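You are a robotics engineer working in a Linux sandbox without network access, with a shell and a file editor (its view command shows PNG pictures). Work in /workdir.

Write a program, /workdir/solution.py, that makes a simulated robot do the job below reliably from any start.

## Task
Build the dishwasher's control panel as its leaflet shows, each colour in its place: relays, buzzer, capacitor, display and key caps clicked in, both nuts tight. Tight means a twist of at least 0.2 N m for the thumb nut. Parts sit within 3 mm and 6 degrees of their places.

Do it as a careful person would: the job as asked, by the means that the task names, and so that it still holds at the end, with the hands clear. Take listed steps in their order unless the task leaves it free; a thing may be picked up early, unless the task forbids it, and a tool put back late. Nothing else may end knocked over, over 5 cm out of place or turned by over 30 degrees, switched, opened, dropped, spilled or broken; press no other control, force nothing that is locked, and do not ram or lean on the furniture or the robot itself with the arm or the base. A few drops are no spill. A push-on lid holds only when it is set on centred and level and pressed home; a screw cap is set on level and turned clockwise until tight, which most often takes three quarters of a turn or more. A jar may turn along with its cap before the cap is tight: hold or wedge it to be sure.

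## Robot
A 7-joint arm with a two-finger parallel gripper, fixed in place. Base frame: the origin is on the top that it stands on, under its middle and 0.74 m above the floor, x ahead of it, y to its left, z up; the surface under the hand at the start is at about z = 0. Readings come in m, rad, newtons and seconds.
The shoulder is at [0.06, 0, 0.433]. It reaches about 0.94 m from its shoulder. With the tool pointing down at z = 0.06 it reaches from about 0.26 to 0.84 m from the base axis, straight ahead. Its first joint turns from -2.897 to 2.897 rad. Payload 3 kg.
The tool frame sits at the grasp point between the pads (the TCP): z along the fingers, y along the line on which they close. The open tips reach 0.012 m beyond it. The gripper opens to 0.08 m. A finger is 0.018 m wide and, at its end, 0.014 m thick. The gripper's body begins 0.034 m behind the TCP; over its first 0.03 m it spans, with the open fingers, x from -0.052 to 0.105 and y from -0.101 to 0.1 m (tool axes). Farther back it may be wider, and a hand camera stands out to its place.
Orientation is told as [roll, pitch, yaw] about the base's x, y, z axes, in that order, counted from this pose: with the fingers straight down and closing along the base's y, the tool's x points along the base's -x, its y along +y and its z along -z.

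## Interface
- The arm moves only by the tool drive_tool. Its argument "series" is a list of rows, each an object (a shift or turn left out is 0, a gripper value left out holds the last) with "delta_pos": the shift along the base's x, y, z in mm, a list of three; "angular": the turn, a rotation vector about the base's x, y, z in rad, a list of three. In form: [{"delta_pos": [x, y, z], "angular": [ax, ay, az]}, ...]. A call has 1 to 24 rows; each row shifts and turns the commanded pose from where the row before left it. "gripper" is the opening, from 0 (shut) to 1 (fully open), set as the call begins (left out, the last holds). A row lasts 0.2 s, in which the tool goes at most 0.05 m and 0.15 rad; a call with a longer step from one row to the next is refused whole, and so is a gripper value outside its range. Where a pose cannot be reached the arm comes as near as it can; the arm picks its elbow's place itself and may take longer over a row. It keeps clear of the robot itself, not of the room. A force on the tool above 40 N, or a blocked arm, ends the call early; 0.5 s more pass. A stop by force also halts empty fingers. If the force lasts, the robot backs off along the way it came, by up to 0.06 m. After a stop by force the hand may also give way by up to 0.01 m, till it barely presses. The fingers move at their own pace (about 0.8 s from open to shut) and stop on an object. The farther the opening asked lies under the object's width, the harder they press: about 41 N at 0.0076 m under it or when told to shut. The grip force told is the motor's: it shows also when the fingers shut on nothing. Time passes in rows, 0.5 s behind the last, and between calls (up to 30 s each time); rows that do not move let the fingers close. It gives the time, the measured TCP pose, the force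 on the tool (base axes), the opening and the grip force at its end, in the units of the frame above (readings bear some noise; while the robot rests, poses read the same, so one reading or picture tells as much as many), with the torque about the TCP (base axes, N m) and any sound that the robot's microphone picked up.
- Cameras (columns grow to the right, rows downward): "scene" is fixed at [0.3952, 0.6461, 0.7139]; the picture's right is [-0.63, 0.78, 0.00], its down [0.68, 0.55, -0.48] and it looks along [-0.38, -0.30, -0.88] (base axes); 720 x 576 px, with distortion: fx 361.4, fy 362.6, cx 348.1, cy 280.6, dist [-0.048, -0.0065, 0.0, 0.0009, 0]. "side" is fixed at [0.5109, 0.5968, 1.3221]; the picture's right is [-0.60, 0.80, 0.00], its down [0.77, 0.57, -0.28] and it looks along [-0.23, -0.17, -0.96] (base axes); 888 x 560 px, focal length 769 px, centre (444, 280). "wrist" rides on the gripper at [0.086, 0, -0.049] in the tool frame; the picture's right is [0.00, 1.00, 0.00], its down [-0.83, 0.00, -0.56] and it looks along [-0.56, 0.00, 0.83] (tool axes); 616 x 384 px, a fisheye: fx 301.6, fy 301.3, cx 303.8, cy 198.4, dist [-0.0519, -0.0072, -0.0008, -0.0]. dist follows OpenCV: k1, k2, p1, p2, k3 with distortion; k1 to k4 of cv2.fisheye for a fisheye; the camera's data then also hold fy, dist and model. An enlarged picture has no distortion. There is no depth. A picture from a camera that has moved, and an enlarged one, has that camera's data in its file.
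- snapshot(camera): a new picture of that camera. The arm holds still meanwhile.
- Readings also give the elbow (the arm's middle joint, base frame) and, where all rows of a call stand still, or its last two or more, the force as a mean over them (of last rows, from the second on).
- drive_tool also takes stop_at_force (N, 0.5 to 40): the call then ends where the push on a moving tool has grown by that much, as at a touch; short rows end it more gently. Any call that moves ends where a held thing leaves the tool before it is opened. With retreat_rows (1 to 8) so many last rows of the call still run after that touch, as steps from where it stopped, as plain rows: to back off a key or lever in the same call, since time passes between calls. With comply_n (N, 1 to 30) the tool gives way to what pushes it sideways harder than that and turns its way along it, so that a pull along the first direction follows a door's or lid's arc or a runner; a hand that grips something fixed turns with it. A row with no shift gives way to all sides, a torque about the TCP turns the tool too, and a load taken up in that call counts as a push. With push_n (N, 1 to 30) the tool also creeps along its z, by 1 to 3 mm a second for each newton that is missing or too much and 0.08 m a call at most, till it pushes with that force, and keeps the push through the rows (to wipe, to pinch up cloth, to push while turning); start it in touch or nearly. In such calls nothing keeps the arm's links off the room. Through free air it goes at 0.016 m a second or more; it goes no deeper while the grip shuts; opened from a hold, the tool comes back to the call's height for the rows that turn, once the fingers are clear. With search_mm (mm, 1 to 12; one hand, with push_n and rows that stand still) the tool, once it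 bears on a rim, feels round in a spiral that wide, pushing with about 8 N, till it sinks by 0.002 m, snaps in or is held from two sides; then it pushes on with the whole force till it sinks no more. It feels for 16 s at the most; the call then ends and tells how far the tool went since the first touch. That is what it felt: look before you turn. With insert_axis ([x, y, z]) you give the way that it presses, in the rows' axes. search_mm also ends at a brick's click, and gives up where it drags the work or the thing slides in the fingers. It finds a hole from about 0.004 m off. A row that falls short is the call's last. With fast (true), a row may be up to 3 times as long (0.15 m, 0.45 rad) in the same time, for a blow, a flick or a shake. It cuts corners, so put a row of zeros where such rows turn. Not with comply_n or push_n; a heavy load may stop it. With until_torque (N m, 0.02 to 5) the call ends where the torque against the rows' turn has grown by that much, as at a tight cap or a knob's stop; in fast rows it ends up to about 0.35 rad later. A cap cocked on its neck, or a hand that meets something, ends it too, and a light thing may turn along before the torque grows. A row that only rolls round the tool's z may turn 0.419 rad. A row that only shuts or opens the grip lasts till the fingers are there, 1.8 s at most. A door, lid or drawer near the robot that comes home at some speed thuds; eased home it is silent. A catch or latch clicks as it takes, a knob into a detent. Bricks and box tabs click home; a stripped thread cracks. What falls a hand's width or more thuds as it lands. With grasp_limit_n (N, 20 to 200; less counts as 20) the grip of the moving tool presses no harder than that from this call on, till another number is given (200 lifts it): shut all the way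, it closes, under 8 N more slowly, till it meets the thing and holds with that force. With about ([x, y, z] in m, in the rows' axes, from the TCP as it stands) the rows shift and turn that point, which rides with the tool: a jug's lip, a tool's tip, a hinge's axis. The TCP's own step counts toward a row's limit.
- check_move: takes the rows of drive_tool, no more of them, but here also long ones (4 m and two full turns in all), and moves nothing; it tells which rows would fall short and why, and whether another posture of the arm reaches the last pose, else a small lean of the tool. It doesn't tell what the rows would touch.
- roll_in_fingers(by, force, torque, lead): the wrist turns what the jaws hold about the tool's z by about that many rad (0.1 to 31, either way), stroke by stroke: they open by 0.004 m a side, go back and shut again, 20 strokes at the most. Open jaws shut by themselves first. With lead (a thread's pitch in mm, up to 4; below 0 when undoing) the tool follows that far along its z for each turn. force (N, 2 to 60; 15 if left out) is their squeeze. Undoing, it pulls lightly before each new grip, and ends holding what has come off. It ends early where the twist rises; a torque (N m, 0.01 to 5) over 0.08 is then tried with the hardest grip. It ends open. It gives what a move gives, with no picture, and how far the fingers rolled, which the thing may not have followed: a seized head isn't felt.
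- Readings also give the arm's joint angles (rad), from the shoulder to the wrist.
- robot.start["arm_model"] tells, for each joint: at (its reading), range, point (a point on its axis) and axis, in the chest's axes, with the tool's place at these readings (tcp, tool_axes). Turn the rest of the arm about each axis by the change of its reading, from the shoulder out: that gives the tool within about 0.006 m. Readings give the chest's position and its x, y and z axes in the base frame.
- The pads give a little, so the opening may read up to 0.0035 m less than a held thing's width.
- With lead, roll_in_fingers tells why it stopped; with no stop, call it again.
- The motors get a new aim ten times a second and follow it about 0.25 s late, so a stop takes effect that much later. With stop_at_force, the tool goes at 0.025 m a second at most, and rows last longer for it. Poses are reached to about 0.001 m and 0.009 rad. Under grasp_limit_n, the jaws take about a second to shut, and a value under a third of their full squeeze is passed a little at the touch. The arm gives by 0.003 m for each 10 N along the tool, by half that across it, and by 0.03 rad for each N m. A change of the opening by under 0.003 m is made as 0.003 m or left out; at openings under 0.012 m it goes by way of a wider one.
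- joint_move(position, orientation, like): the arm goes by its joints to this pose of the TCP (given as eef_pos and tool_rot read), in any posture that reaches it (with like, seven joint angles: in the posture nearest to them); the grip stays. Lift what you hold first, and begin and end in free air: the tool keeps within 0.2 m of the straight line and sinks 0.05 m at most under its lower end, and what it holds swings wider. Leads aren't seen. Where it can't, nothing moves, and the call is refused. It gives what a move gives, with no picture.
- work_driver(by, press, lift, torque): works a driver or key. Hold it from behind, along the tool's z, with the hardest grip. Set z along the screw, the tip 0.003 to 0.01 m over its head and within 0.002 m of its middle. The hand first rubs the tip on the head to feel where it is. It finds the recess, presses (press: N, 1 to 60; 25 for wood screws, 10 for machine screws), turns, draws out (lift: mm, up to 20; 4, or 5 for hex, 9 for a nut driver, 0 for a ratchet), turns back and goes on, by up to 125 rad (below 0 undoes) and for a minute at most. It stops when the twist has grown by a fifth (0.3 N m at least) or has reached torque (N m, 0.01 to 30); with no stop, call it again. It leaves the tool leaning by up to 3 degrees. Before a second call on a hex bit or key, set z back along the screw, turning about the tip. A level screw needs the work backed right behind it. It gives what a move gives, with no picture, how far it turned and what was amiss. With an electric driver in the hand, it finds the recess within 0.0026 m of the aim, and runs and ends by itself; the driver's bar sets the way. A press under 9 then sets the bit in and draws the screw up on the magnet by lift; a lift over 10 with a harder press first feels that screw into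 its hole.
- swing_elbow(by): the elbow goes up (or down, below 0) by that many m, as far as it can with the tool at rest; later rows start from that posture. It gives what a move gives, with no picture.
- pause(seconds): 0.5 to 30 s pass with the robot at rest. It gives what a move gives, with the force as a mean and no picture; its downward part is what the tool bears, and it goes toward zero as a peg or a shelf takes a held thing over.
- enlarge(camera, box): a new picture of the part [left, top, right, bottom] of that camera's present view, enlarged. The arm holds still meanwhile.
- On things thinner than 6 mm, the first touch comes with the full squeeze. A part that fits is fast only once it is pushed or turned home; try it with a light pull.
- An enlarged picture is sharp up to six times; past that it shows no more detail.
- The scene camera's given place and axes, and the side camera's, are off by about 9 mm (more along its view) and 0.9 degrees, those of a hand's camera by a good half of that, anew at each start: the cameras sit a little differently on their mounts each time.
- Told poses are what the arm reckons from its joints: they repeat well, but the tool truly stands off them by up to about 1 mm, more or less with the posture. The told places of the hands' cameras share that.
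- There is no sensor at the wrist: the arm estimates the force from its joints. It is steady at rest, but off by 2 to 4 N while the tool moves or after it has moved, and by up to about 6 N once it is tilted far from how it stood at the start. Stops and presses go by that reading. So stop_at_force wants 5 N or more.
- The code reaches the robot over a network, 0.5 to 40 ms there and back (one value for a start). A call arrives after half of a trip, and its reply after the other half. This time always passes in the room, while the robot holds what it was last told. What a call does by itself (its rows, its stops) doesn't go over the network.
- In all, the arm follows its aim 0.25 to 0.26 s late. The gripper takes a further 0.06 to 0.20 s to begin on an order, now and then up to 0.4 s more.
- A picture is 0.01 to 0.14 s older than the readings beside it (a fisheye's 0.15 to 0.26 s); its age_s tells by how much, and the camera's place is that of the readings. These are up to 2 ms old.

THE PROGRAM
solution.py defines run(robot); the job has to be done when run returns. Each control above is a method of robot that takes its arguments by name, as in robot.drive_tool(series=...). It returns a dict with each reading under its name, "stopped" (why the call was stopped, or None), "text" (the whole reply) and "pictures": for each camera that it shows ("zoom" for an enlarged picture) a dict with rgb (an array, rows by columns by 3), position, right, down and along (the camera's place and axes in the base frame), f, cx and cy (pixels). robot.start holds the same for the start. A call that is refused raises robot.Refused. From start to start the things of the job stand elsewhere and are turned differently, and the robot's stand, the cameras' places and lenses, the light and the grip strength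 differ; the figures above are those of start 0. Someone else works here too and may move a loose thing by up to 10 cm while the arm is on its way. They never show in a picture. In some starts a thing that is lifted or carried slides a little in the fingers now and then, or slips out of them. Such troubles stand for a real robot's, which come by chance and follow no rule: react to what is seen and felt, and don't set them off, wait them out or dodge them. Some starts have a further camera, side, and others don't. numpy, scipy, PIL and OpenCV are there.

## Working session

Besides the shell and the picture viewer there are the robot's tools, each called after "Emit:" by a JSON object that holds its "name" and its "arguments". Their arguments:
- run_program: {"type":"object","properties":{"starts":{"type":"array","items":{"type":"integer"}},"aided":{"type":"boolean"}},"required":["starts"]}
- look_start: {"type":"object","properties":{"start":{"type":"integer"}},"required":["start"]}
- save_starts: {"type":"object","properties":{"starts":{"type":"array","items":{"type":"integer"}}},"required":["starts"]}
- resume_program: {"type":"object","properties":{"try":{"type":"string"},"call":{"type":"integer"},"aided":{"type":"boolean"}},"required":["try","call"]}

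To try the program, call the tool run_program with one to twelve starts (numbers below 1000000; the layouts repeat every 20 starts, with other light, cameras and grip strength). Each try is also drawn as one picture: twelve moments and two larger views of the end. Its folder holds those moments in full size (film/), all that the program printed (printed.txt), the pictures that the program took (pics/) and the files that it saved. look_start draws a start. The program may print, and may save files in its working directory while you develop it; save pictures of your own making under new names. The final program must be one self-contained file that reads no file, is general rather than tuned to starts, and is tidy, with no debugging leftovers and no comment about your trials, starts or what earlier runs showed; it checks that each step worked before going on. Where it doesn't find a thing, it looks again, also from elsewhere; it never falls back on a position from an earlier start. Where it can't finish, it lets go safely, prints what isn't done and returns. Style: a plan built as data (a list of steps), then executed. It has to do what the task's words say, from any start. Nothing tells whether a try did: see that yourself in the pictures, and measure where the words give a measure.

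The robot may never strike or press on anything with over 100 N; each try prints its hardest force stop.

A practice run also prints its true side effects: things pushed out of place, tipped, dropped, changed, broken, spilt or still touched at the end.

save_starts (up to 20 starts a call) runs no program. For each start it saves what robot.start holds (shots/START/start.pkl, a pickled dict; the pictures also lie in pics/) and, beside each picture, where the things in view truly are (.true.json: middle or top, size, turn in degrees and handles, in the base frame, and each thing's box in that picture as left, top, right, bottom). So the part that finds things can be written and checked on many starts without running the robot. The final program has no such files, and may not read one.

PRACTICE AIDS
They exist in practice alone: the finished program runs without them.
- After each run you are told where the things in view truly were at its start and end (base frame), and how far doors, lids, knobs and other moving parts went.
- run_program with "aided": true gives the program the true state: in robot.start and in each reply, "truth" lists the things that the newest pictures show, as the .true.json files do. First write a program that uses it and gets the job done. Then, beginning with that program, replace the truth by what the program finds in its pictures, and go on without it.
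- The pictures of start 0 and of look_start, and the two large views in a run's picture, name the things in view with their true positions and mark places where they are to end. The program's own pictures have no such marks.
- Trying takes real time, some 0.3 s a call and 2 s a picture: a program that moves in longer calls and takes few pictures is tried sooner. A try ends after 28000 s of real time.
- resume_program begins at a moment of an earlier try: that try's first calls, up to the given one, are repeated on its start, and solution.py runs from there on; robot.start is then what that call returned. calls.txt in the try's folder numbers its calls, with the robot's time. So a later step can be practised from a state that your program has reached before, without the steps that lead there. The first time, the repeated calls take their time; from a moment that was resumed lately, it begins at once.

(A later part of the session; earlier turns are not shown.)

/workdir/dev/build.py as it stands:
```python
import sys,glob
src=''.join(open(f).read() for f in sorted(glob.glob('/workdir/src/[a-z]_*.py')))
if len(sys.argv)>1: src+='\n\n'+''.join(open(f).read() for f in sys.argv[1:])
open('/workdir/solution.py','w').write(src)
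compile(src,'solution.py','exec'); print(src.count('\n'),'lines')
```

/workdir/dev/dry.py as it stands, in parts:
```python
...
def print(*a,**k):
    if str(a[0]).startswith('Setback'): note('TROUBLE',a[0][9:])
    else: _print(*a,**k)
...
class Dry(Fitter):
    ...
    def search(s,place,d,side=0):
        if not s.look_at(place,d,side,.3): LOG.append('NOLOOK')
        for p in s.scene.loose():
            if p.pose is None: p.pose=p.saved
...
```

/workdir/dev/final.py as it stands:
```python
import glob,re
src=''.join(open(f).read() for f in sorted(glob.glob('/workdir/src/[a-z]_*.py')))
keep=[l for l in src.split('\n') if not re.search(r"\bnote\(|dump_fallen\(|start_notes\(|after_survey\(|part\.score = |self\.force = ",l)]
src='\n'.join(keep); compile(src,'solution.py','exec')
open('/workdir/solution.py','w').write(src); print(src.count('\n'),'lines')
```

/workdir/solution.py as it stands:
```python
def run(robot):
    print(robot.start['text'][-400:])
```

Emit:
{"name": "resume_program", "arguments": {"try": "034_start108", "call": 1159}}

```text
start 108: the program ran to its end; ended at 1999 s after 0 calls; force stops 2, the hardest at 51 N; side effects: none; picture: runs/037_start108/film.png
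truly, at the start (base frame, m): circuit board middle [0.274, 0.129, 0.012], turned -11.0 degrees; panel fascia middle [-0.137, -0.333, 0.021], turned -146.0 degrees; black relay middle [0.385, -0.173, 0.011], turned 128.0 degrees; blue relay middle [0.438, -0.042, 0.011], turned -81.0 degrees; orange relay middle [0.485, 0.046, 0.011], turned -171.0 degrees; display module middle [0.259, -0.241, 0.012], turned 37.0 degrees; round buzzer middle [0.329, -0.184, 0.008], turned 178.0 degrees; brown capacitor middle [0.407, -0.078, 0.007], turned -168.0 degrees; red key cap middle [-0.051, -0.515, 0.008], turned 168.0 degrees; white key cap middle [0.179, -0.308, 0.008], turned -160.0 degrees; yellow key cap middle [0.034, -0.383, 0.008], turned -133.0 degrees; purple key cap middle [0.24, -0.355, 0.008], turned -152.0 degrees; green key cap middle [0.115, -0.508, 0.008], turned -108.0 degrees; thumb nut middle [0.19, -0.573, 0.008], turned 1.0 degrees; thumb nut middle [0.129, -0.346, 0.008], turned 60.0 degrees; panel leaflet middle [0.404, -0.404, 0.133], turned -135.0 degrees
truly, at the end (base frame, m): circuit board middle [0.172, -0.173, 0.03], turned -135.0 degrees; panel fascia middle [0.172, -0.173, 0.045], turned -135.0 degrees; display module middle [0.206, -0.106, 0.033], turned -135.0 degrees; red key cap middle [0.183, -0.129, 0.06], turned -85.0 degrees; white key cap middle [0.528, -0.191, 0.008], turned 27.0 degrees; yellow key cap middle [-0.05, -0.369, 0.008], turned 10.0 degrees; purple key cap middle [0.24, -0.355, 0.008], turned -152.0 degrees; green key cap middle [0.115, -0.508, 0.008], turned -108.0 degrees; thumb nut middle [0.101, -0.268, 0.057], turned -141.0 degrees; thumb nut middle [0.252, -0.086, 0.058], turned -68.0 degrees; panel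 leaflet middle [0.404, -0.404, 0.133], turned -135.0 degrees
1.11 times; it has an f, cx and cy of its own
```

```bash
cd /workdir; python3 dev/build.py dev/notes.py; python3 - <<'EOF'
import glob,re,collections
C=collections.defaultdict(list)
for f in sorted(glob.glob('/workdir/runs/0[23][0-9]_start*/log.txt')):
    L=[l.strip() for l in open(f) if '  grasp' not in l and 'REFUSED' not in l]
    for i,l in enumerate(L):
        if ' STOP ' in l and 'left the tool' not in l:
            m=re.search(r'at (\d+) N',l); c=l.split()[0]
            nxt=L[i+1] if i+1<len(L) else ''
            kind=nxt.split()[1] if nxt.split()[:1]==[c] else 'after '+L[i-1].split()[1]
            F=int(m.group(1)) if m else -1
            C[kind].append(F)
            if F>=56 or F<0 or kind!='press': print(f[14:26],F,kind,'|',re.sub(' +',' ',L[i-1])[:80],'|',re.sub(' +',' ',l)[:60])
for k,v in C.items(): print(k,len(v),sorted(v)[-12:])
EOF
grep -h "press " runs/03[235]_start*/log.txt | wc -l
```

```text
2123 lines
026_start36/ 40 lower | c343 low [-0.2 0.3 17.6]mm [ 0.3 0.3 -0.3]deg | c344 STOP drive_tool stopped in row 8: the force on the tool
028_start41/ 40 feel | c319 lower display 0 stopped in row 15: t [-0.1 -0.4 4.3]mm [ 0. -0. -0.1]deg [- | c320 STOP drive_tool stopped in row 3: the force on the tool
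028_start41/ 95 feel | c321 lower display 0 [-0.4 2.3 0.3]mm [-0.7 -0.5 3.8]deg [1.7 0.1 4.3] | c322 STOP drive_tool stopped in row 3: the force on the tool
031_start38/ 58 press | c90 lower black relay 0.003 [ 0.6 -0.3 2. ]mm [-0. 0. -0.1]deg [-1.4 0.6 2. ] | c98 STOP drive_tool stopped in row 12: the force on the tool
031_start46/ 40 feel | c774 lower red key cap 0.008 stopped in row 13: t [ 0. 0.2 15.8]mm [ 0.2 -0. 0.3 | c775 STOP drive_tool stopped in row 3: the force on the tool
032_start43/ 40 feel | c191 lower capacitor 0.003 [0. 0. 2.4]mm [-0.1 -0.2 -0.1]deg [ 2.4 1.2 -0.5] | c192 STOP drive_tool stopped in row 3: the force on the tool
032_start43/ 129 HEARD | c710 grip white key cap 0.02 0.02129 [0. 0.5 0.9]mm [ 0. 0.1 -0.2]deg | c711 STOP drive_tool stopped in row 3: the force on the tool
032_start43/ 126 TROUBLE | c997 grip white key cap 0.02 0.02129 [0.2 0.6 0.4]mm [ 0.2 0.1 -0.2]deg | c998 STOP drive_tool stopped in row 3: the force on the tool
032_start43/ 43 TROUBLE | c1421 grip white key cap 0.0202 0.02129 [ 0.2 -0.2 1.7]mm [-0.4 -0. -0.3]deg | c1422 STOP drive_tool stopped in row 3: the force on the too
032_start51/ 40 feel | c188 lower capacitor 0.003 [ 0.5 -0.3 2.9]mm [-0.2 -0.3 0.2]deg [ 1.9 0. -0.1] | c189 STOP drive_tool stopped in row 3: the force on the tool
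032_start54/ 40 feel | c199 lower capacitor 0.003 [-0.1 -0.3 2.3]mm [-0.1 0.3 -0.2]deg [-0.5 0.3 0.5] | c200 STOP drive_tool stopped in row 3: the force on the tool
033_start53/ 40 feel | c255 lower capacitor 0.003 [-1. -1.5 1.9]mm [ 0.1 0. -0. ]deg [-0.3 -0.5 0.7] | c256 STOP drive_tool stopped in row 3: the force on the tool
033_start58/ 40 feel | c165 lower orange relay 0 stopped in row 15: t [ 0.2 -0.2 1.3]mm [ 0. 0. -0.2]de | c166 STOP drive_tool stopped in row 3: the force on the tool
035_start108 40 feel | c334 lower capacitor 0.003 stopped in row 14: t [-0.4 -0.2 7.4]mm [-0.1 -0.1 0.1 | c335 STOP drive_tool stopped in row 3: the force on the tool
press 29 [41, 42, 44, 45, 45, 49, 50, 51, 51, 54, 55, 58]
lower 1 [40]
feel 9 [40, 40, 40, 40, 40, 40, 40, 40, 95]
HEARD 1 [129]
TROUBLE 2 [43, 126]
246
```

```bash
cd /workdir; ls; ls src dev; wc -l src/*; python3 dev/final.py; python3 dev/lint.py; diff solution.py dev/solution_034.py && echo same
```

```text
dev
pics
runs
shots
solution.py
src
start0
dev:
__pycache__
base.py
build.py
cal.pkl
crop.py
data.py
drop.py
dry.py
ed.py
final.py
fit0.py
l.sh
lay.py
lint.py
m_b.py
m_f.py
m_h.py
m_p.py
mont.py
mv.py
n.sh
notes.py
ortho0.py
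p_self.py
show.sh
solution_034.py
src_033
t1.py
t10.py
t11.py
t12.py
t13.py
t14.py
t15.py
t16.py
t17.py
t18.py
t19.py
t2.py
t20.py
t21.py
t22.py
t23.py
t24.py
t25.py
t26.py
t27.py
t28.py
t29.py
t3.py
t30.py
t31.py
t32.py
t33.py
t34.py
t35.py
t36.py
t37.py
t38.py
t39.py
t4.py
t40.py
t5.py
t6.py
t7.py
t8.py
t9.py
t_kin.py
truth.py
x1.py
x2.py
x20.py
x21.py
x22.py
x3.py

src:
a_geom.py
b_kin.py
c_route.py
d_arm.py
e_view.py
f_things.py
g_find.py
h_scene.py
i_plan.py
j_eyes.py
k_work.py
z_main.py
   151 src/a_geom.py
    99 src/b_kin.py
    97 src/c_route.py
    76 src/d_arm.py
   244 src/e_view.py
   124 src/f_things.py
   253 src/g_find.py
    90 src/h_scene.py
   285 src/i_plan.py
   228 src/j_eyes.py
   380 src/k_work.py
    48 src/z_main.py
  2075 total
2049 lines
unused []
undefined set()
long []
same
```

```bash
cd /workdir; cat src/k_work.py
```

```text
# ---------------------------------------------------------------- handling parts

TOUCH = 8.0
SNAP_FORCE = 30.0
NUT_OPENING = 0.034
NUT_TORQUE = 0.3
TIGHT_PLAY = 35 * DEG
MOST_TURNING = 65.0
DARINGS = np.array([0, 0, 0, 0, 0, 0.7, 0.7, 1.4, 1.4, 2, 2]) * MM


class Fitter(Worker):
    """Takes parts, turns them upright and mounts them."""

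    def refit(self, part):
        """Trues the poses of a lying part and its neighbours by a close picture; tells whether it lies as was thought."""
        if part.kind.small and part.aloft():
            return True
        old, view = part.pose, self.picture()
        seen = self.find_small([view], 0.11, np.r_[old[:2, 3], 0])
        if not part.kind.small:
            play = [0.004, 0.004, 0.0003, 0, 0, 0.02] + part.tumbled * np.array([0, 0, 0.002, 0.02, 0.02, 0])
            pose, match = fit(part.kind.shape, [self.screens(view, part)], old, play, 0.008)
            part.score = match
            if match > 0.45:
                part.pose, seen = pose, [part]
        note('refit', part.name, part.score if part in seen else 0, between(old, part.pose), view=view, shapes=[(part.kind.shape, part.pose)])
        way, spin = between(old, part.pose)
        hidden = part.kind.small and view.sees(carry(old, part.kind.points)).mean() < 0.4
        if part not in seen and not hidden:
            part.lose()
        elif norm(way) < 0.008 and norm(spin) < 0.2:
            return True
        self.planner.barred.append(self.arm.aim)
        return False

    def reach(self, stance):
        self.travel(stance.q)
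        if not self.arm.can_slide(stance.tool):
            self.planner.barred.append(stance.tool)
            raise Trouble('the arm cannot go down there')

    def take(self, part, move):
        """Grips the part as planned and lifts it; tells False if the part was not as expected."""
        self.arm.jaws(move.width + JAW_PLAY + 0.003)
        self.reach(move.pick)
        if not self.refit(part):
            return False
        tool = part.pose @ move.grasp
        hover = shift(*(move.pick.hover - move.pick.tool)[:3, 3]) @ tool
        obstacles = self.scene.obstacles(*[part] * part.kind.small) + TABLE
        for play in (0.012, 0.008, JAW_PLAY):
            gap = self.planner.body(move.width + play).clearance(blend(hover, tool, np.linspace(0, 1, 6)), obstacles).min()
            if gap > LEAST_GAP:
                break
        if gap < 0:
            return False
        self.arm.jaws(move.width + play)
        self.slide(hover)
        self.way_out = hover
        if not self.slide(tool, 0.003, stop_at_force=TOUCH) and norm(between(self.arm.pose, tool)[0]) > 0.002:
            self.planner.barred.append(tool)
            part.lose()
            raise Trouble(f'the hand met something on its way to the {part.name}')
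        self.arm.jaws(0)
        note('grip', part.name, self.arm.gap, move.width, between(tool, self.arm.pose))
        grasp = inverse(part.pose) @ self.arm.pose @ shift(y=-(inverse(tool) @ self.arm.pose)[Y, 3])
        if self.arm.gap < move.width - 0.0025 and abs(move.grasp[:3, Y]).max() < 0.97:
            grasp = squared(part.kind, grasp, self.arm.gap)
        if abs(self.arm.gap + 0.001 - np.ptp(part.kind.held_points @ grasp[:3, Y])) > 0.0028:
            part.lose()
            raise Trouble(f'the grip on the {part.name} is not as planned')
        self.held, self.grasp, self.width = part, grasp, self.arm.gap
        self.lie = settled(part.kind, self.arm.pose @ inverse(grasp))
        self.slide(hover, 0.005)
        self.way_out = None
        return True

    def see_grasp(self, view):
        """Trues the pose of the held part in the fingers, taking it to have slid only if the picture clearly says so."""
        part, best = self.held, (0.45, self.held.pose)
        self.screens(view, part)
        doubts = np.arange(3) * (0.1 if part.kind.small else 0.05)
        for doubt, (along, down, spin) in zip(doubts, ((0.1, 0.3, 0.001), (1.5, 3, 0.001), (4, 5, 0.15))):
            play = [along * MM, 0.5 * MM, down * MM, 0.003, spin, 0.003]
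            pose, match = fit(part.kind.shape, [view], part.pose, play, 0.002 + 1.5 * down * MM, self.arm.pose)
            note('  grasp', doubt, match, between(inverse(self.grasp), inverse(self.arm.pose) @ pose))
            if match - doubt > best[0]:
                best = (match - doubt, pose)
        note('in hand', part.name, best[0], between(inverse(self.grasp), inverse(self.arm.pose) @ best[1]), view=view, shapes=[(part.kind.shape, best[1])])
        sight = (best[1][:3, 3] - view.eye) / norm(best[1][:3, 3] - view.eye)
        depths = np.linspace(-0.008, 0.008, 81)
        ways = (best[1] - part.pose)[:3, 3] + np.outer(depths, sight)
        ways -= np.outer(ways @ self.arm.pose[:3, Y], self.arm.pose[:3, Y])
        oddness = ((norm(ways[:, :2]) / 0.8) ** 2 + (ways[:, Z] / np.where(ways[:, Z] < 0, 2, 0.7)) ** 2
                   + (depths * norm(part.kind.points).max() / 0.04) ** 2)
        part.pose = shift(*(part.pose - best[1])[:3, 3] + ways[np.argmin(oddness)]) @ best[1]
        self.grasp = inverse(part.pose) @ self.arm.pose

    def let_go(self, pose):
        """Opens the fingers a little and leaves the held part at this pose."""
        part, self.held = self.held, None
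        part.pose = pose
        self.arm.jaws(self.arm.gap + JAW_PLAY + 0.001)
        self.back_off()

    def back_off(self):
        if self.way_out is not None:
            way_out, self.way_out = self.way_out, None
            self.slide(way_out, 0.006)

    def set_down(self, place):
        """Carries the held part to a stance on the table and leaves it there."""
        part = self.held
        self.reach(place)
        view = self.picture()
        self.see_grasp(view)
        self.find_small([view], 0.11, place.tool[:3, 3] * [1, 1, 0])
        landed = part.kind.grounded(place.tool @ inverse(self.grasp))
        if self.body().clearance(place.tool[None], self.scene.obstacles(part))[0] < 0:
            raise Trouble(f'the spot for the {part.name} is taken')
        self.way_out = place.hover
        self.slide(shift(z=-0.001) @ landed @ self.grasp, 0.002, stop_at_force=TOUCH)
        note('set down', part.name, self.arm.stopped[:20], between(landed, part.pose), round(np.arccos(abs(part.pose[Z, :3]).max()) / DEG))
        if part.pose[Z, 3] > landed[Z, 3] + 0.006:
            self.planner.barred.append(place.tool)
            raise Trouble(f'the {part.name} met something on its way down')
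        pose = settled(part.kind, part.pose)
        if pose[Z, Z] < -0.9 and part.ends_alike():
            pose = pose @ turn(X, np.pi)
        self.let_go(pose)

    def shift_part(self, part, move):
        if self.take(part, move):
            self.set_down(move.place)

    def rake(self, part, rake):
        self.arm.jaws(rake.opening)
        self.reach(rake.start)
        old = part.pose
        if not self.refit(part):
            return
        tool = shift(*(part.pose - old)[:3, 3]) @ rake.start.tool
        self.way_out = rake.start.hover
        if not self.slide(tool, 0.003, stop_at_force=TOUCH) and not rake.on_top:
            self.planner.barred.append(tool)
            raise Trouble(f'the fingers found no room behind the {part.name}')
        if rake.on_top:
            self.slide(shift(z=-0.008) @ tool, 0.001, stop_at_force=TOUCH)
            tool = shift(z=-0.0015) @ self.arm.pose
            self.slide(tool)
        self.slide(shift(*rake.stroke) @ tool, 0.003, stop_at_force=15)
        note('rake', part.name, rake.on_top, rake.opening, rake.stroke * 1000, between(tool, self.arm.pose), self.arm.force)
        part.pose = shift(*(self.arm.pose - tool)[:2, 3]) @ part.pose
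        rise = (rake.start.hover - rake.start.tool)[:3, 3]
        self.way_out = shift(*rise - 0.003 * rake.stroke / norm(rake.stroke)) @ self.arm.pose
        self.back_off()
        part.lose()

    def make_way(self, part, plan):
        """Does one thing toward a grip that suits the part's seat."""
        planner = self.planner
        lying = part.pose[Z, Z] < 0.9
        move = lying and planner.to_stand(part) or part.kind.small and planner.aside(part)
        if move:
            return self.shift_part(part, move)
        near = sorted((other for other in self.scene.loose() if other is not part and other.pose is not None),
                      key=lambda other: part.boxes().distance(other.pose[:3, 3]).min())[:4]
        for count in range(1, len(near) + 1):
            if plan(near[:count]) or part.kind.small and planner.aside(part, near[:count]):
                move = planner.aside(near[count - 1])
                if move:
                    return self.shift_part(near[count - 1], move)
        old, chosen = part.pose, None
        for rake in list(itertools.islice(planner.rakes(part), 12)):
            part.pose = shift(*0.8 * rake.stroke) @ old
            works = plan(near) or planner.aside(part, near)
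            part.pose, chosen = old, rake if works or not chosen else chosen
            if works:
                break
        if chosen is None:
            return planner.barred.clear()
        swept = shift(*np.outer(np.linspace(0, 1, 6), chosen.stroke).T)
        for other in near:
            move = part.boxes().clearance(swept, other.boxes()).min() < 0.002 and planner.aside(other)
            if move:
                return self.shift_part(other, move)
        return self.rake(part, chosen)

    def bring(self, part, lifts, rises):
        """Takes the part and holds it over its seat; gives the transfer."""
        plan = lambda without=(): self.planner.to_seat(part, lifts, rises, without)
        for daring in DARINGS:
            self.planner.daring = daring
            if part.pose is None:
                self.locate(part)
            move = None if part.kind.small and part.aloft() else plan()
            if move is None:
                self.make_way(part, plan)
            elif self.take(part, move):
                self.planner.daring, self.arm.snapped = 0.0, False
                self.reach(move.place)
                return move
        raise Trouble(f'the {part.name} could not be brought to its seat')

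    def line_up(self, part, move):
        """Looks at the held part; gives its pose at its seat."""
        self.see_grasp(self.picture())
        self.grasp = self.grasp @ shift(x=-part.kind.parallax)
        seat = self.scene.panel @ part.seat
        return seat @ turn(Z, heading(inverse(seat) @ move.goal))

    def hover_at(self, pose):
        """Brings the held part to this pose, which is then the way out."""
        self.slide(pose @ self.grasp)
        self.way_out = self.arm.aim

    def feel_in(self, search):
        """Pushes the held part lightly down and feels round for its seat; tells whether something held it."""
        self.arm.call('drive_tool', series=still(3), push_n=10, search_mm=search, insert_axis=[0, 0, -1], stop_at_force=25)
        self.arm.aim = self.arm.pose
        note('feel', self.arm.stopped[18:60], self.arm.force)
        self.check_grip()
        return bool(self.arm.stopped)

    def lower(self, seat, lift, entry):
        """Lowers the held part till it is by the lift short of its seat, or at least past the entry's height."""
        part, goal = self.held, shift(z=lift - 0.001) @ seat
        for search in (3, 5, None):
            self.slide(goal @ self.grasp, 0.002, stop_at_force=TOUCH)
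            note('lower', part.name, lift, self.arm.stopped[:20], between(seat, part.pose), self.arm.force)
            if self.arm.snapped or part.pose[Z, 3] - seat[Z, 3] < entry:
                return
            if search:
                above = shift(z=0.004) @ self.arm.pose
                if self.feel_in(search):
                    goal = shift(z=(goal - part.pose)[Z, 3]) @ part.pose
                else:
                    self.slide(shift(z=(above - self.arm.pose)[Z, 3]) @ self.arm.pose)
                    self.slide(above)
                    goal = shift(*self.planner.chance.normal(size=2) * 0.6 * MM) @ goal
        self.planner.shunned.append(self.arm.pose)
        raise Trouble(f'the {part.name} does not go into its place')

    def inspect(self, part, play):
        """The pose at which a picture shows a part near its seat, or None."""
        view = self.screens(self.picture(), part)
        pose, match = fit(part.kind.shape, [view], part.pose, play, 0.005, self.scene.panel)
        note('seated', part.name, match, between(self.scene.panel @ part.seat, pose), view=view, shapes=[(part.kind.shape, pose)])
        return pose if match > 0.45 else None

    def lower_onto_studs(self, part):
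        entry = STUD_TOP * MM - part.seat[Z, 3] - (0.024 if part.kind is FASCIA else 0)
        rise = STUD_TOP * MM - part.seat[Z, 3] + 0.01
        move = self.bring(part, (0, 0.003), (rise,))
        seat = self.line_up(part, move)
        lift, side_step = (move.goal - seat)[Z, 3], self.planner.side_step(part)
        self.hover_at(shift(z=lift + rise) @ side_step @ seat)
        for step in (side_step, np.eye(4)):
            if not self.slide(shift(z=entry + 0.0025) @ step @ seat @ self.grasp, 0.002, stop_at_force=TOUCH):
                raise Trouble(f'the {part.name} met something over the studs')
        note('low', between(seat, part.pose))
        self.lower(seat, lift, lift + 0.004)
        self.let_go(seat)
        pose = self.inspect(part, [0.001, 0.001, 0.003, 0.01, 0.01, 0.005])
        if pose is None or abs(carry(pose, part.kind.points) - carry(seat, part.kind.points)).max() > 0.0035:
            part.pose, part.tumbled = seat if pose is None else pose, True
            raise Trouble(f'the {part.name} does not lie flat in its place')

    def insert(self, part):
        """Sets the part into its socket."""
        is_cap = part.kind is KEY_CAP
        move = self.bring(part, (0.008, 0.004, 0) if is_cap else (0, 0.003), (0.028, 0.022))
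        seat = self.line_up(part, move)
        lift = (move.goal - self.scene.panel @ part.seat)[Z, 3]
        self.hover_at(shift(z=lift + (move.place.hover - move.place.tool)[Z, 3]) @ seat)
        self.lower(seat, lift, 0.013 if is_cap else 0.0038)
        if not (is_cap or self.arm.snapped or self.feel_in(3)):
            raise Trouble(f'the {part.name} is not in its socket')
        note('down', between(seat, part.pose), self.arm.snapped)
        part.in_seat = True
        self.let_go(seat)

    def click_in(self, part):
        if not part.in_seat:
            self.insert(part)
        if not self.arm.snapped:
            self.press(part)
        note('clicked', part.name, self.arm.snapped, truth_of(self, part))
        if not self.arm.snapped:
            part.top_known, part.tumbled, part.in_seat = True, True, False
            if not part.kind.mark:
                part.pose = part.pose @ turn(X, np.pi)
            raise Trouble(f'the {part.name} does not click in this way round')

    def press(self, part):
        """Presses a part home with the shut fingers' tips."""
        top = carry(part.pose, part.kind.points)[:, Z].max()
        yaws, tilts = (v.ravel() for v in np.meshgrid(np.arange(12) * np.pi / 6, TILTS[:7]))
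        edges = shift(9 * MM * np.sign(tilts), 0, -TIP)
        tools = shift(*part.pose[:2, 3], top) @ turn(Z, heading(self.scene.panel) + yaws) @ turn(Y, tilts) @ DOWN @ edges
        self.planner.postures = {}
        stance = self.planner.best_stance(tools, 3 * abs(tilts) + abs(np.sin(yaws)), hand(0), self.scene.obstacles(part),
                                          lambda tool: np.outer((0.03, 0.022), UP))
        if stance is None:
            raise Trouble(f'the {part.name} cannot be pressed')
        self.arm.jaws(0)
        self.reach(stance)
        self.way_out = stance.hover
        self.slide(shift(z=0.006) @ stance.tool, 0.003, stop_at_force=TOUCH)
        self.slide(shift(z=-0.012) @ stance.tool, 0.0007, stop_at_force=SNAP_FORCE)
        note('press', self.arm.stopped[:60], between(stance.tool, self.arm.pose), self.arm.force)
        self.back_off()

    def twist(self, part, start, angle, torque, spin_step=0.135):
        """One clockwise stroke on the nut between the fingers; tells whether the twist soon rose by the torque."""
        self.arm.jaws(0)
        if not 0.022 < self.arm.gap < 0.029:
            part.lose()
            raise Trouble(f'the {part.name} is not between the fingers')
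        self.arm.slide(shift(z=-0.0015) @ start @ turn(Z, angle), spin_step=spin_step, until_torque=torque)
        rose = 'torque grew' in self.arm.stopped and norm(between(start, self.arm.pose)[1]) < TIGHT_PLAY
        note('twist', rose, between(start, self.arm.pose), self.arm.gap, self.arm.force)
        self.arm.jaws(NUT_OPENING)
        self.arm.slide(start)
        return rose

    def screw_on(self, part):
        if not part.in_seat:
            move = self.bring(part, (0.006,), (0.028, 0.02))
            seat = self.line_up(part, move)
            self.hover_at(shift(z=0.024) @ seat)
            self.lower(seat, 0.003, 0.0105)
            self.let_go(seat)
            part.in_seat = True
        stance, angle = self.planner.turning(part, part.pose[:3, 3] + 0.0115 * UP)
        self.arm.jaws(NUT_OPENING)
        self.reach(stance)
        self.way_out = stance.hover
        self.slide(stance.tool, 0.002, stop_at_force=TOUCH)
        rises = []
        while sum(rises[-4:]) < 3 and rises.count(False) * angle < MOST_TURNING:
            rises.append(self.twist(part, stance.tool, angle, NUT_TORQUE))
        self.twist(part, stance.tool, min(angle, 1.4), 2 * NUT_TORQUE, 0.06)
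        self.back_off()
        pose = self.inspect(part, [0.0003, 0.0003, 0.004, 0, 0, 0])
        note('nut', ''.join(str(int(r)) for r in rises), truth_of(self, part))
        if pose is None:
            part.lose()
        if pose is None or pose[Z, 3] - part.pose[Z, 3] > 0.002:
            raise Trouble(f'the {part.name} is not screwed down')

    def unload(self, part):
        """Puts the held part down on a free spot, or, if none can be reached, on what is under it."""
        for _ in range(2):
            place = self.planner.unloading(part, self.grasp, self.width, self.lie)
            if place:
                return self.set_down(place)
            self.planner.barred.clear()
        self.way_out = self.arm.aim
        self.slide(shift(z=-part.pose[Z, 3]) @ self.arm.aim, 0.002, stop_at_force=TOUCH)
        self.let_go(part.pose)
        part.tumbled = True
        part.lose()

    def recover(self):
        """Gets the hand free, and puts down what it holds."""
        self.planner.daring = 0.0
        if self.way_out is not None and not self.held:
            self.arm.jaws(self.arm.gap + JAW_PLAY)
        self.back_off()
        if self.held:
            self.unload(self.held)

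    def withdraw(self):
        """Takes the hand well up and away from the work."""
        if self.scene.panel is not None:
            self.look_at(self.scene.panel[:3, 3], 0.3)
```

```bash
cd /workdir; cat src/j_eyes.py src/d_arm.py src/z_main.py
```

```text
# ---------------------------------------------------------------- moving about and looking

EMPTY_GAP = 8 * MM
SEARCH_SPOTS = [(-0.38, 0.15), (-0.38, -0.1), (-0.12, -0.12), (0.12, -0.12), (0.38, -0.05), (0.38, 0.22), (0.12, 0.14),
                (-0.12, 0.14)]


class Worker:
    """Moves the hand through the room and keeps the scene up to date."""

    def __init__(self, robot, parts):
        self.arm = Arm(robot)
        self.scene = Scene(parts)
        self.planner = Planner(self.scene, self.arm)
        self.correction = np.eye(4)
        self.held = self.grasp = self.width = self.lie = None
        self.way_out = None
        height, width = robot.start['pictures']['wrist']['rgb'].shape[:2]
        self.zoom = [(width - height) // 2 + 6, 13, (width + height) // 2 - 8, height - 1]
        self.lens = inverse(self.arm.pose) @ camera_pose(robot.start['pictures']['wrist'])

    def body(self):
        load = self.held.kind.shape.boxes.at(inverse(self.grasp)) if self.held else NOTHING
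        return hand(self.arm.gap) + load

    def check_grip(self):
        """Keeps track of the held part, which may have turned in the fingers or left them."""
        part, gone = self.held, 'left the tool' in self.arm.stopped
        if not part:
            return
        if not gone and self.arm.gap < self.width - 0.0025:
            stopped = self.arm.stopped
            self.arm.jaws(0)
            self.arm.stopped, self.width, gone = stopped, self.arm.gap, self.arm.gap < EMPTY_GAP
            self.grasp = squared(part.kind, self.grasp, self.arm.gap)
            note('turned in hand', part.name, self.arm.gap)
        part.pose = self.arm.pose @ inverse(self.grasp)
        if gone:
            self.held, part.tumbled = None, True
            part.lose()
            raise Trouble(f'the {part.name} slipped out of the fingers')

    def travel(self, q):
        stops = route(self.arm.q, q, self.body(), self.scene.obstacles(self.held))
        try:
            if stops is None:
                raise Blocked('there is no free way')
            for stop in stops:
                for _ in range(30):
                    pieces = int(abs((stop - self.arm.q) * JOINT_WEIGHTS ** 0.5).max() / 0.9) + 1
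                    there = self.arm.swing(self.arm.q + (stop - self.arm.q) / pieces) and pieces == 1
                    self.check_grip()
                    if there or self.arm.stopped:
                        break
                if self.arm.stopped or norm(between(self.arm.pose, tool_pose(stop))[0]) > 0.005:
                    raise Blocked('the arm was held up on its way')
        except Blocked:
            self.planner.barred.append(tool_pose(q))
            raise

    def slide(self, goal, step=0.01, **options):
        whole_way = self.arm.slide(goal, step, **options)
        self.check_grip()
        return whole_way

    def screens(self, view, *without):
        """The view, with all that may hide things in it but the small loose parts and the ones named."""
        small = [part for part in self.scene.loose() if part.kind.small and part is not self.held]
        view.screens = hand(view.gap)[:9].at(view.tool) + self.scene.obstacles(*small, *without)
        return view

    def picture(self, wide=False):
        self.arm.call('pause', seconds=0.5)
        self.check_grip()
        if wide:
            picture = self.arm.call('snapshot', camera='wrist')['pictures']['wrist']
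        else:
            picture = self.arm.call('enlarge', camera='wrist', box=self.zoom)['pictures']['zoom']
        return self.screens(View(picture, self.arm.pose, self.arm.gap, self.correction))

    def look_at(self, target, distance, side=0.0, lean=0.1, wide=False):
        """A picture of the target from about this side and lean of the line of sight, or None."""
        obstacles, options = self.scene.obstacles(self.held), []
        for more_side, more_lean, share in itertools.product((0, 0.5, -0.5, 1, -1), (0, -0.2, -0.4, -0.65, 0.2), (1, 1.25)):
            yaw = np.arctan2(*outward(target)[1::-1]) + side + more_side
            camera = (shift(*target) @ turn(Z, yaw) @ turn(Y, -lean - more_lean) @ DOWN @ turn(Z, np.pi / 2)
                      @ shift(z=-distance * share))
            options.append((abs(more_side) + 1.5 * abs(more_lean) + share, camera))
        for _, camera in sorted(options, key=lambda option: option[0]):
            tool = camera @ inverse(self.lens)
            if (self.body().clearance(tool[None], obstacles + TABLE)[0] > 0.02
                    and not STAND.hide(target[None], camera[:3, 3], -0.012)[0]):
                found = best_posture([tool], obstacles, self.arm.q)
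                if found and found[0] < 3:
                    try:
                        self.travel(found[1][0])
                    except Blocked:
                        continue
                    return self.picture(wide)
        return None

    def look_round(self, target, spread, lean):
        views = [self.look_at(target, 0.27, *way) for way in ((0, -0.2), (-spread, lean), (spread, lean))]
        return [view for view in views if view]

    def find_housing(self):
        start = np.arctan2(*outward(self.arm.pose[:3, 3])[1::-1])
        for swing in (0, 0.6, -0.6, 1.2, -1.2):
            tool = shift(SHOULDER[X]) @ turn(Z, wrap(start + swing)) @ shift(0.33, 0, 0.42) @ turn(Y, 0.5) @ DOWN
            found = best_posture([tool], STAND, self.arm.q)
            if not found:
                continue
            self.travel(found[1][0])
            view = self.picture(wide=True)
            top = TopView(view, view.eye * [1, 1, 0], 0.65, 0.004)
            dark = (top.shades[..., 0] - 0.8 * top.shades[..., 2] < -0.6) & top.seen
            for score, pose in find_slabs(top, dark, (0.305, 0.125), 1):
                if score > 0.55:
                    self.scene.panel = pose if pose[:3, Y] @ pose[:3, 3] > 0 else pose @ turn(Z, np.pi)
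                    return view
        raise Trouble('the housing was not found')

    def survey(self):
        """Finds the housing, trues the camera on it, and finds the leaflet and the parts."""
        scene = self.scene
        scene.panel = scene.leaflet = None
        scan = self.find_housing()
        overviews = [self.look_at(carry(scene.panel, np.array([[x, 0.05, 0]]))[0], 0.42) for x in (-0.33, 0, 0.33)]
        overviews = [view for view in overviews if view]
        views = overviews + self.look_round(scene.panel[:3, 3] + 0.02 * UP, 1.5, 0.15)
        for view in views:
            view.screens = hand(view.gap)[:9].at(view.tool) + STAND
        for _ in range(2):
            scene.panel, self.correction, share = calibrate(views, scene.panel, self.correction)
        if share < 0.75:
            raise Trouble('the housing was not seen clearly')
        scan.correct(self.correction)
        leaflet, match = fit(LEAFLET, overviews, scene.panel @ LEAFLET_PLACE, [0.02, 0.02, 0, 0, 0, 0.01], 0.04, scene.panel)
        scene.leaflet = leaflet if match > 0.5 else None
        scene.table_shade = np.median([TopView(view, view.focus(), 0.2, 0.004).table for view in overviews], 0)
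        for part in scene.parts:
            if not part.kind.small:
                self.find_large(part, views + [scan])
        self.find_small(overviews, 0.33)
        for x, y in SEARCH_SPOTS:
            if all(part.pose is not None for part in scene.parts):
                break
            self.search(carry(scene.panel, np.array([[x, y, 0]]))[0], 0.36)

    def top_view(self, view, centre, half, cell, *without):
        self.screens(view, *without).screens += HOUSING_BULK.at(self.scene.panel)
        return TopView(view, centre, half, cell, self.scene.table_shade)

    def find_large(self, part, views):
        best, tried = 0.25, []
        for view in views:
            top = self.top_view(view, view.focus(), 0.5, 0.004, part)
            for _, slab in find_slabs(top, top.member(part.colour), 2 * part.kind.shape.boxes.halves[0, :2], 2):
                if all(norm(slab - other).max() > 0.03 for other in tried):
                    tried.append(slab)
                    for guess in (slab, slab @ turn(Z, np.pi)):
                        seeing = [self.screens(other, part) for other in views]
                        pose, match = fit(part.kind.shape, seeing, guess, [0.012, 0.012, 0, 0, 0, 0.05], 0.02)
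                        if part.tumbled:
                            pose, match = propped(part.kind.shape, seeing, pose, match)
                        if match > best:
                            best, part.pose = match, pose
            if best > 0.3:
                break

    def find_small(self, views, half, centre=None):
        """Gives each loose small part the pose of the best sighting that fits it; tells which were seen."""
        parts = [part for part in self.scene.loose() if part.kind.small and part is not self.held and not part.aloft()]
        found = []
        for view in views:
            top = self.top_view(view, view.focus() if centre is None else centre, half, CELL)
            for colour in sorted({part.colour for part in parts}):
                alike = [part for part in parts if part.colour == colour]
                found += [(*sighting, colour, view) for sighting in top.sightings(colour, alike)]
        taken, seen = [], []
        for score, kind, pose, colour, view in sorted(found, key=lambda f: -f[0]):
            if any(norm(pose[:2, 3] - place) < 0.02 for place in taken):
                continue
            taken.append(pose[:2, 3])
            away = lambda part: 0.06 if part.pose is None else norm(part.pose[:2, 3] - pose[:2, 3])
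            alike = [part for part in parts if (part.kind, part.colour) == (kind, colour) and part not in seen]
            part = min(alike, key=away, default=None)
            if part and score > (0.58 if away(part) < 0.015 else 0.64 if part.pose is None else 0.76):
                if away(part) > 0.004 or abs(part.pose[Z, :3] @ pose[Z, :3]) < 0.9: note('sight', part.name, score, pose[:3, 3] * 1000, pose[Z, :3], view=view if len(views) == 1 else None, shapes=[(kind.shape, pose)])
                if kind is not NUT:
                    pose, part.sureness = right_way_up(kind, pose, view, part.pose, part.sureness * (away(part) < 0.015))
                part.pose = pose
                part.score = score
                seen.append(part)
        return seen

    def search(self, place, distance, side=0.0):
        view = self.look_at(place, distance, side, 0.3)
        if view:
            for part in self.scene.loose():
                if part.pose is None and not part.kind.small:
                    self.find_large(part, [view, self.picture(wide=True)])
            self.find_small([view], 0.7 * distance)

    def search_ledges(self, part, place, least_score):
        spots = self.scene.ledges(place)
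        if part.kind.small and len(spots):
            views = self.look_round(spots[:200].mean(0), *self.planner.chance.uniform((0.9, 0.3), (1.7, 0.5)))
            score, pose = fallen_pose(part, views, spots, self.scene.panel @ part.seat, self.scene.table_shade)
            dump_fallen(part, views, spots, pose)
            if score > least_score:
                part.pose = pose if part.kind is NUT else right_way_up(part.kind, pose, views[0], None, 0)[0]

    def locate(self, part):
        """Looks for a part where it was last seen, on the things there, all over the table and on the panel."""
        panel = self.scene.panel
        place = panel[:3, 3] if part.last_place is None else part.last_place
        spots = carry(panel, np.array([(x, y, 0) for x, y in SEARCH_SPOTS]))
        looks = [(self.search, place, 0.24 if part.kind.small else 0.36), (self.search_ledges, part, place, 0.72),
                 (self.search, place, 0.3, 1.3), *((self.search, spot, 0.36) for spot in spots[np.argsort(norm(spots - place))]),
                 (self.search_ledges, part, panel[:3, 3], 0.6), (self.search_ledges, part, place, 0.45)]
        for look, *arguments in looks:
            if part.pose is None:
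                look(*arguments)
        if part.pose is None:
            raise Trouble(f'the {part.name} was not found')


# ---------------------------------------------------------------- moving the arm

def rows_along(poses):
    rows = []
    for a, b in zip(poses, poses[1:]):
        step, spin = between(a, b)
        rows.append({'delta_pos': (step / MM).tolist(), 'angular': spin.tolist()})
    return rows


def rows_between(start, goal, step, spin_step=0.135):
    way, spin = between(start, goal)
    count = int(np.ceil(max(np.clip(norm(way) / step, 1, 24), norm(way) / 0.045, norm(spin) / spin_step)))
    return rows_along(blend(start, goal, np.linspace(0, 1, count + 1)))


def still(count):
    return [{'delta_pos': [0.0, 0.0, 0.0]}] * count


class Arm:
    """The robot's controls in terms of poses, with the commanded pose kept as `aim`."""

    def __init__(self, robot):
        self.robot = robot
        self.snapped = False
        self.read(robot.start)
        self.aim = self.pose

    def read(self, reply):
        roll, pitch, yaw = reply['tool_rot']
        self.pose = shift(*reply['eef_pos']) @ turn(Z, yaw) @ turn(Y, pitch) @ turn(X, roll) @ DOWN
        self.q = np.array(reply['joint angles'])
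        self.gap = reply['finger_gap']
        self.force = np.array(reply['ft_force'])
        self.stopped = reply['stopped'] or ''
        self.snapped |= any(line.startswith('heard') and 'snap' in line for line in reply['text'].splitlines())

    def call(self, control, **arguments):
        try:
            reply = getattr(self.robot, control)(**arguments)
        except self.robot.Refused as refusal:
            raise Blocked(f'{control} was refused: {refusal}') from None
        if 'eef_pos' in reply:
            self.read(reply)
        return reply

    def swing(self, q):
        """Goes by the joints to the posture q, or as far toward it as is granted; tells whether it got there."""
        for share in (1, 0.5, 0.25, 0.12):
            posture = self.q + share * (q - self.q)
            goal = tool_pose(posture)
            angles = Rotation.from_matrix((goal @ DOWN)[:3, :3]).as_euler('xyz')
            try:
                self.call('joint_move', position=goal[:3, 3].tolist(), orientation=angles.tolist(), like=posture.tolist())
            except Blocked:
                note('REFUSED', share, np.round(self.q, 3).tolist(), np.round(q, 3).tolist())
                continue
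            self.aim = self.pose if self.stopped else goal
            return share == 1
        raise Blocked('the arm finds no way')

    def slide(self, goal, step=0.02, spin_step=0.135, **options):
        """Goes straight to the goal; tells whether it went the whole way."""
        self.call('drive_tool', series=rows_between(self.aim, goal, step, spin_step), **options)
        self.aim = self.pose if self.stopped else goal
        return not self.stopped

    def can_slide(self, *goals):
        rows = rows_along([self.aim, *goals])
        return 'fall short' not in self.call('check_move', series=rows)['text']

    def jaws(self, opening):
        self.call('drive_tool', series=still(1), gripper=float(np.clip(opening / 0.08, 0, 1)))


# ---------------------------------------------------------------- the job

def seat(x, y, z):
    return shift(x * MM, y * MM, z * MM)


PLAN = [
    (Fitter.lower_onto_studs, 'circuit board', BOARD, 'green', seat(0, 0, 18)),
    *((Fitter.click_in, f'{colour} relay', RELAY, colour, seat(*place, 31))
      for colour, place in zip(('black', 'blue', 'orange'), RELAYS)),
    (Fitter.click_in, 'buzzer', BUZZER, 'black', seat(46, 21, 28.5)),
    (Fitter.click_in, 'capacitor', CAPACITOR, 'red', seat(83, 21, 31)),
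    (Fitter.click_in, 'display', DISPLAY, 'black', seat(*WINDOW, 32.5)),
    (Fitter.lower_onto_studs, 'fascia', FASCIA, 'white', seat(0, 0, 24)),
    *((Fitter.screw_on, f'{side} nut', NUT, 'yellow', seat(*place, 57.5)) for side, place in zip(('left', 'right'), STUDS)),
    *((Fitter.click_in, f'{colour} key cap', KEY_CAP, colour, seat(*place, 47.3))
      for colour, place in zip(('red', 'white', 'yellow', 'purple', 'green'), KEYS)),
]
ATTEMPTS = 24


def attempt(fitter, action, *arguments):
    """Tries an action till it works; tells whether it did."""
    for _ in range(ATTEMPTS):
        try:
            fitter.recover()
            action(fitter, *arguments)
            return True
        except Trouble as trouble:
            print(f'Setback: {trouble}.')
    return False


def run(robot):
    parts = [Part(*step[1:]) for step in PLAN]
    fitter = Fitter(robot, parts)
    start_notes(fitter)
    if attempt(fitter, Fitter.survey):
        after_survey(fitter)
        for (action, *_), part in zip(PLAN, parts):
            part.mounted = attempt(fitter, action, part)
            if not part.mounted:
                break
    attempt(fitter, Fitter.withdraw)
    missing = [part.name for part in parts if not part.mounted]
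    print('Not mounted: ' + ', '.join(missing) if missing else 'The control panel is built.')
```

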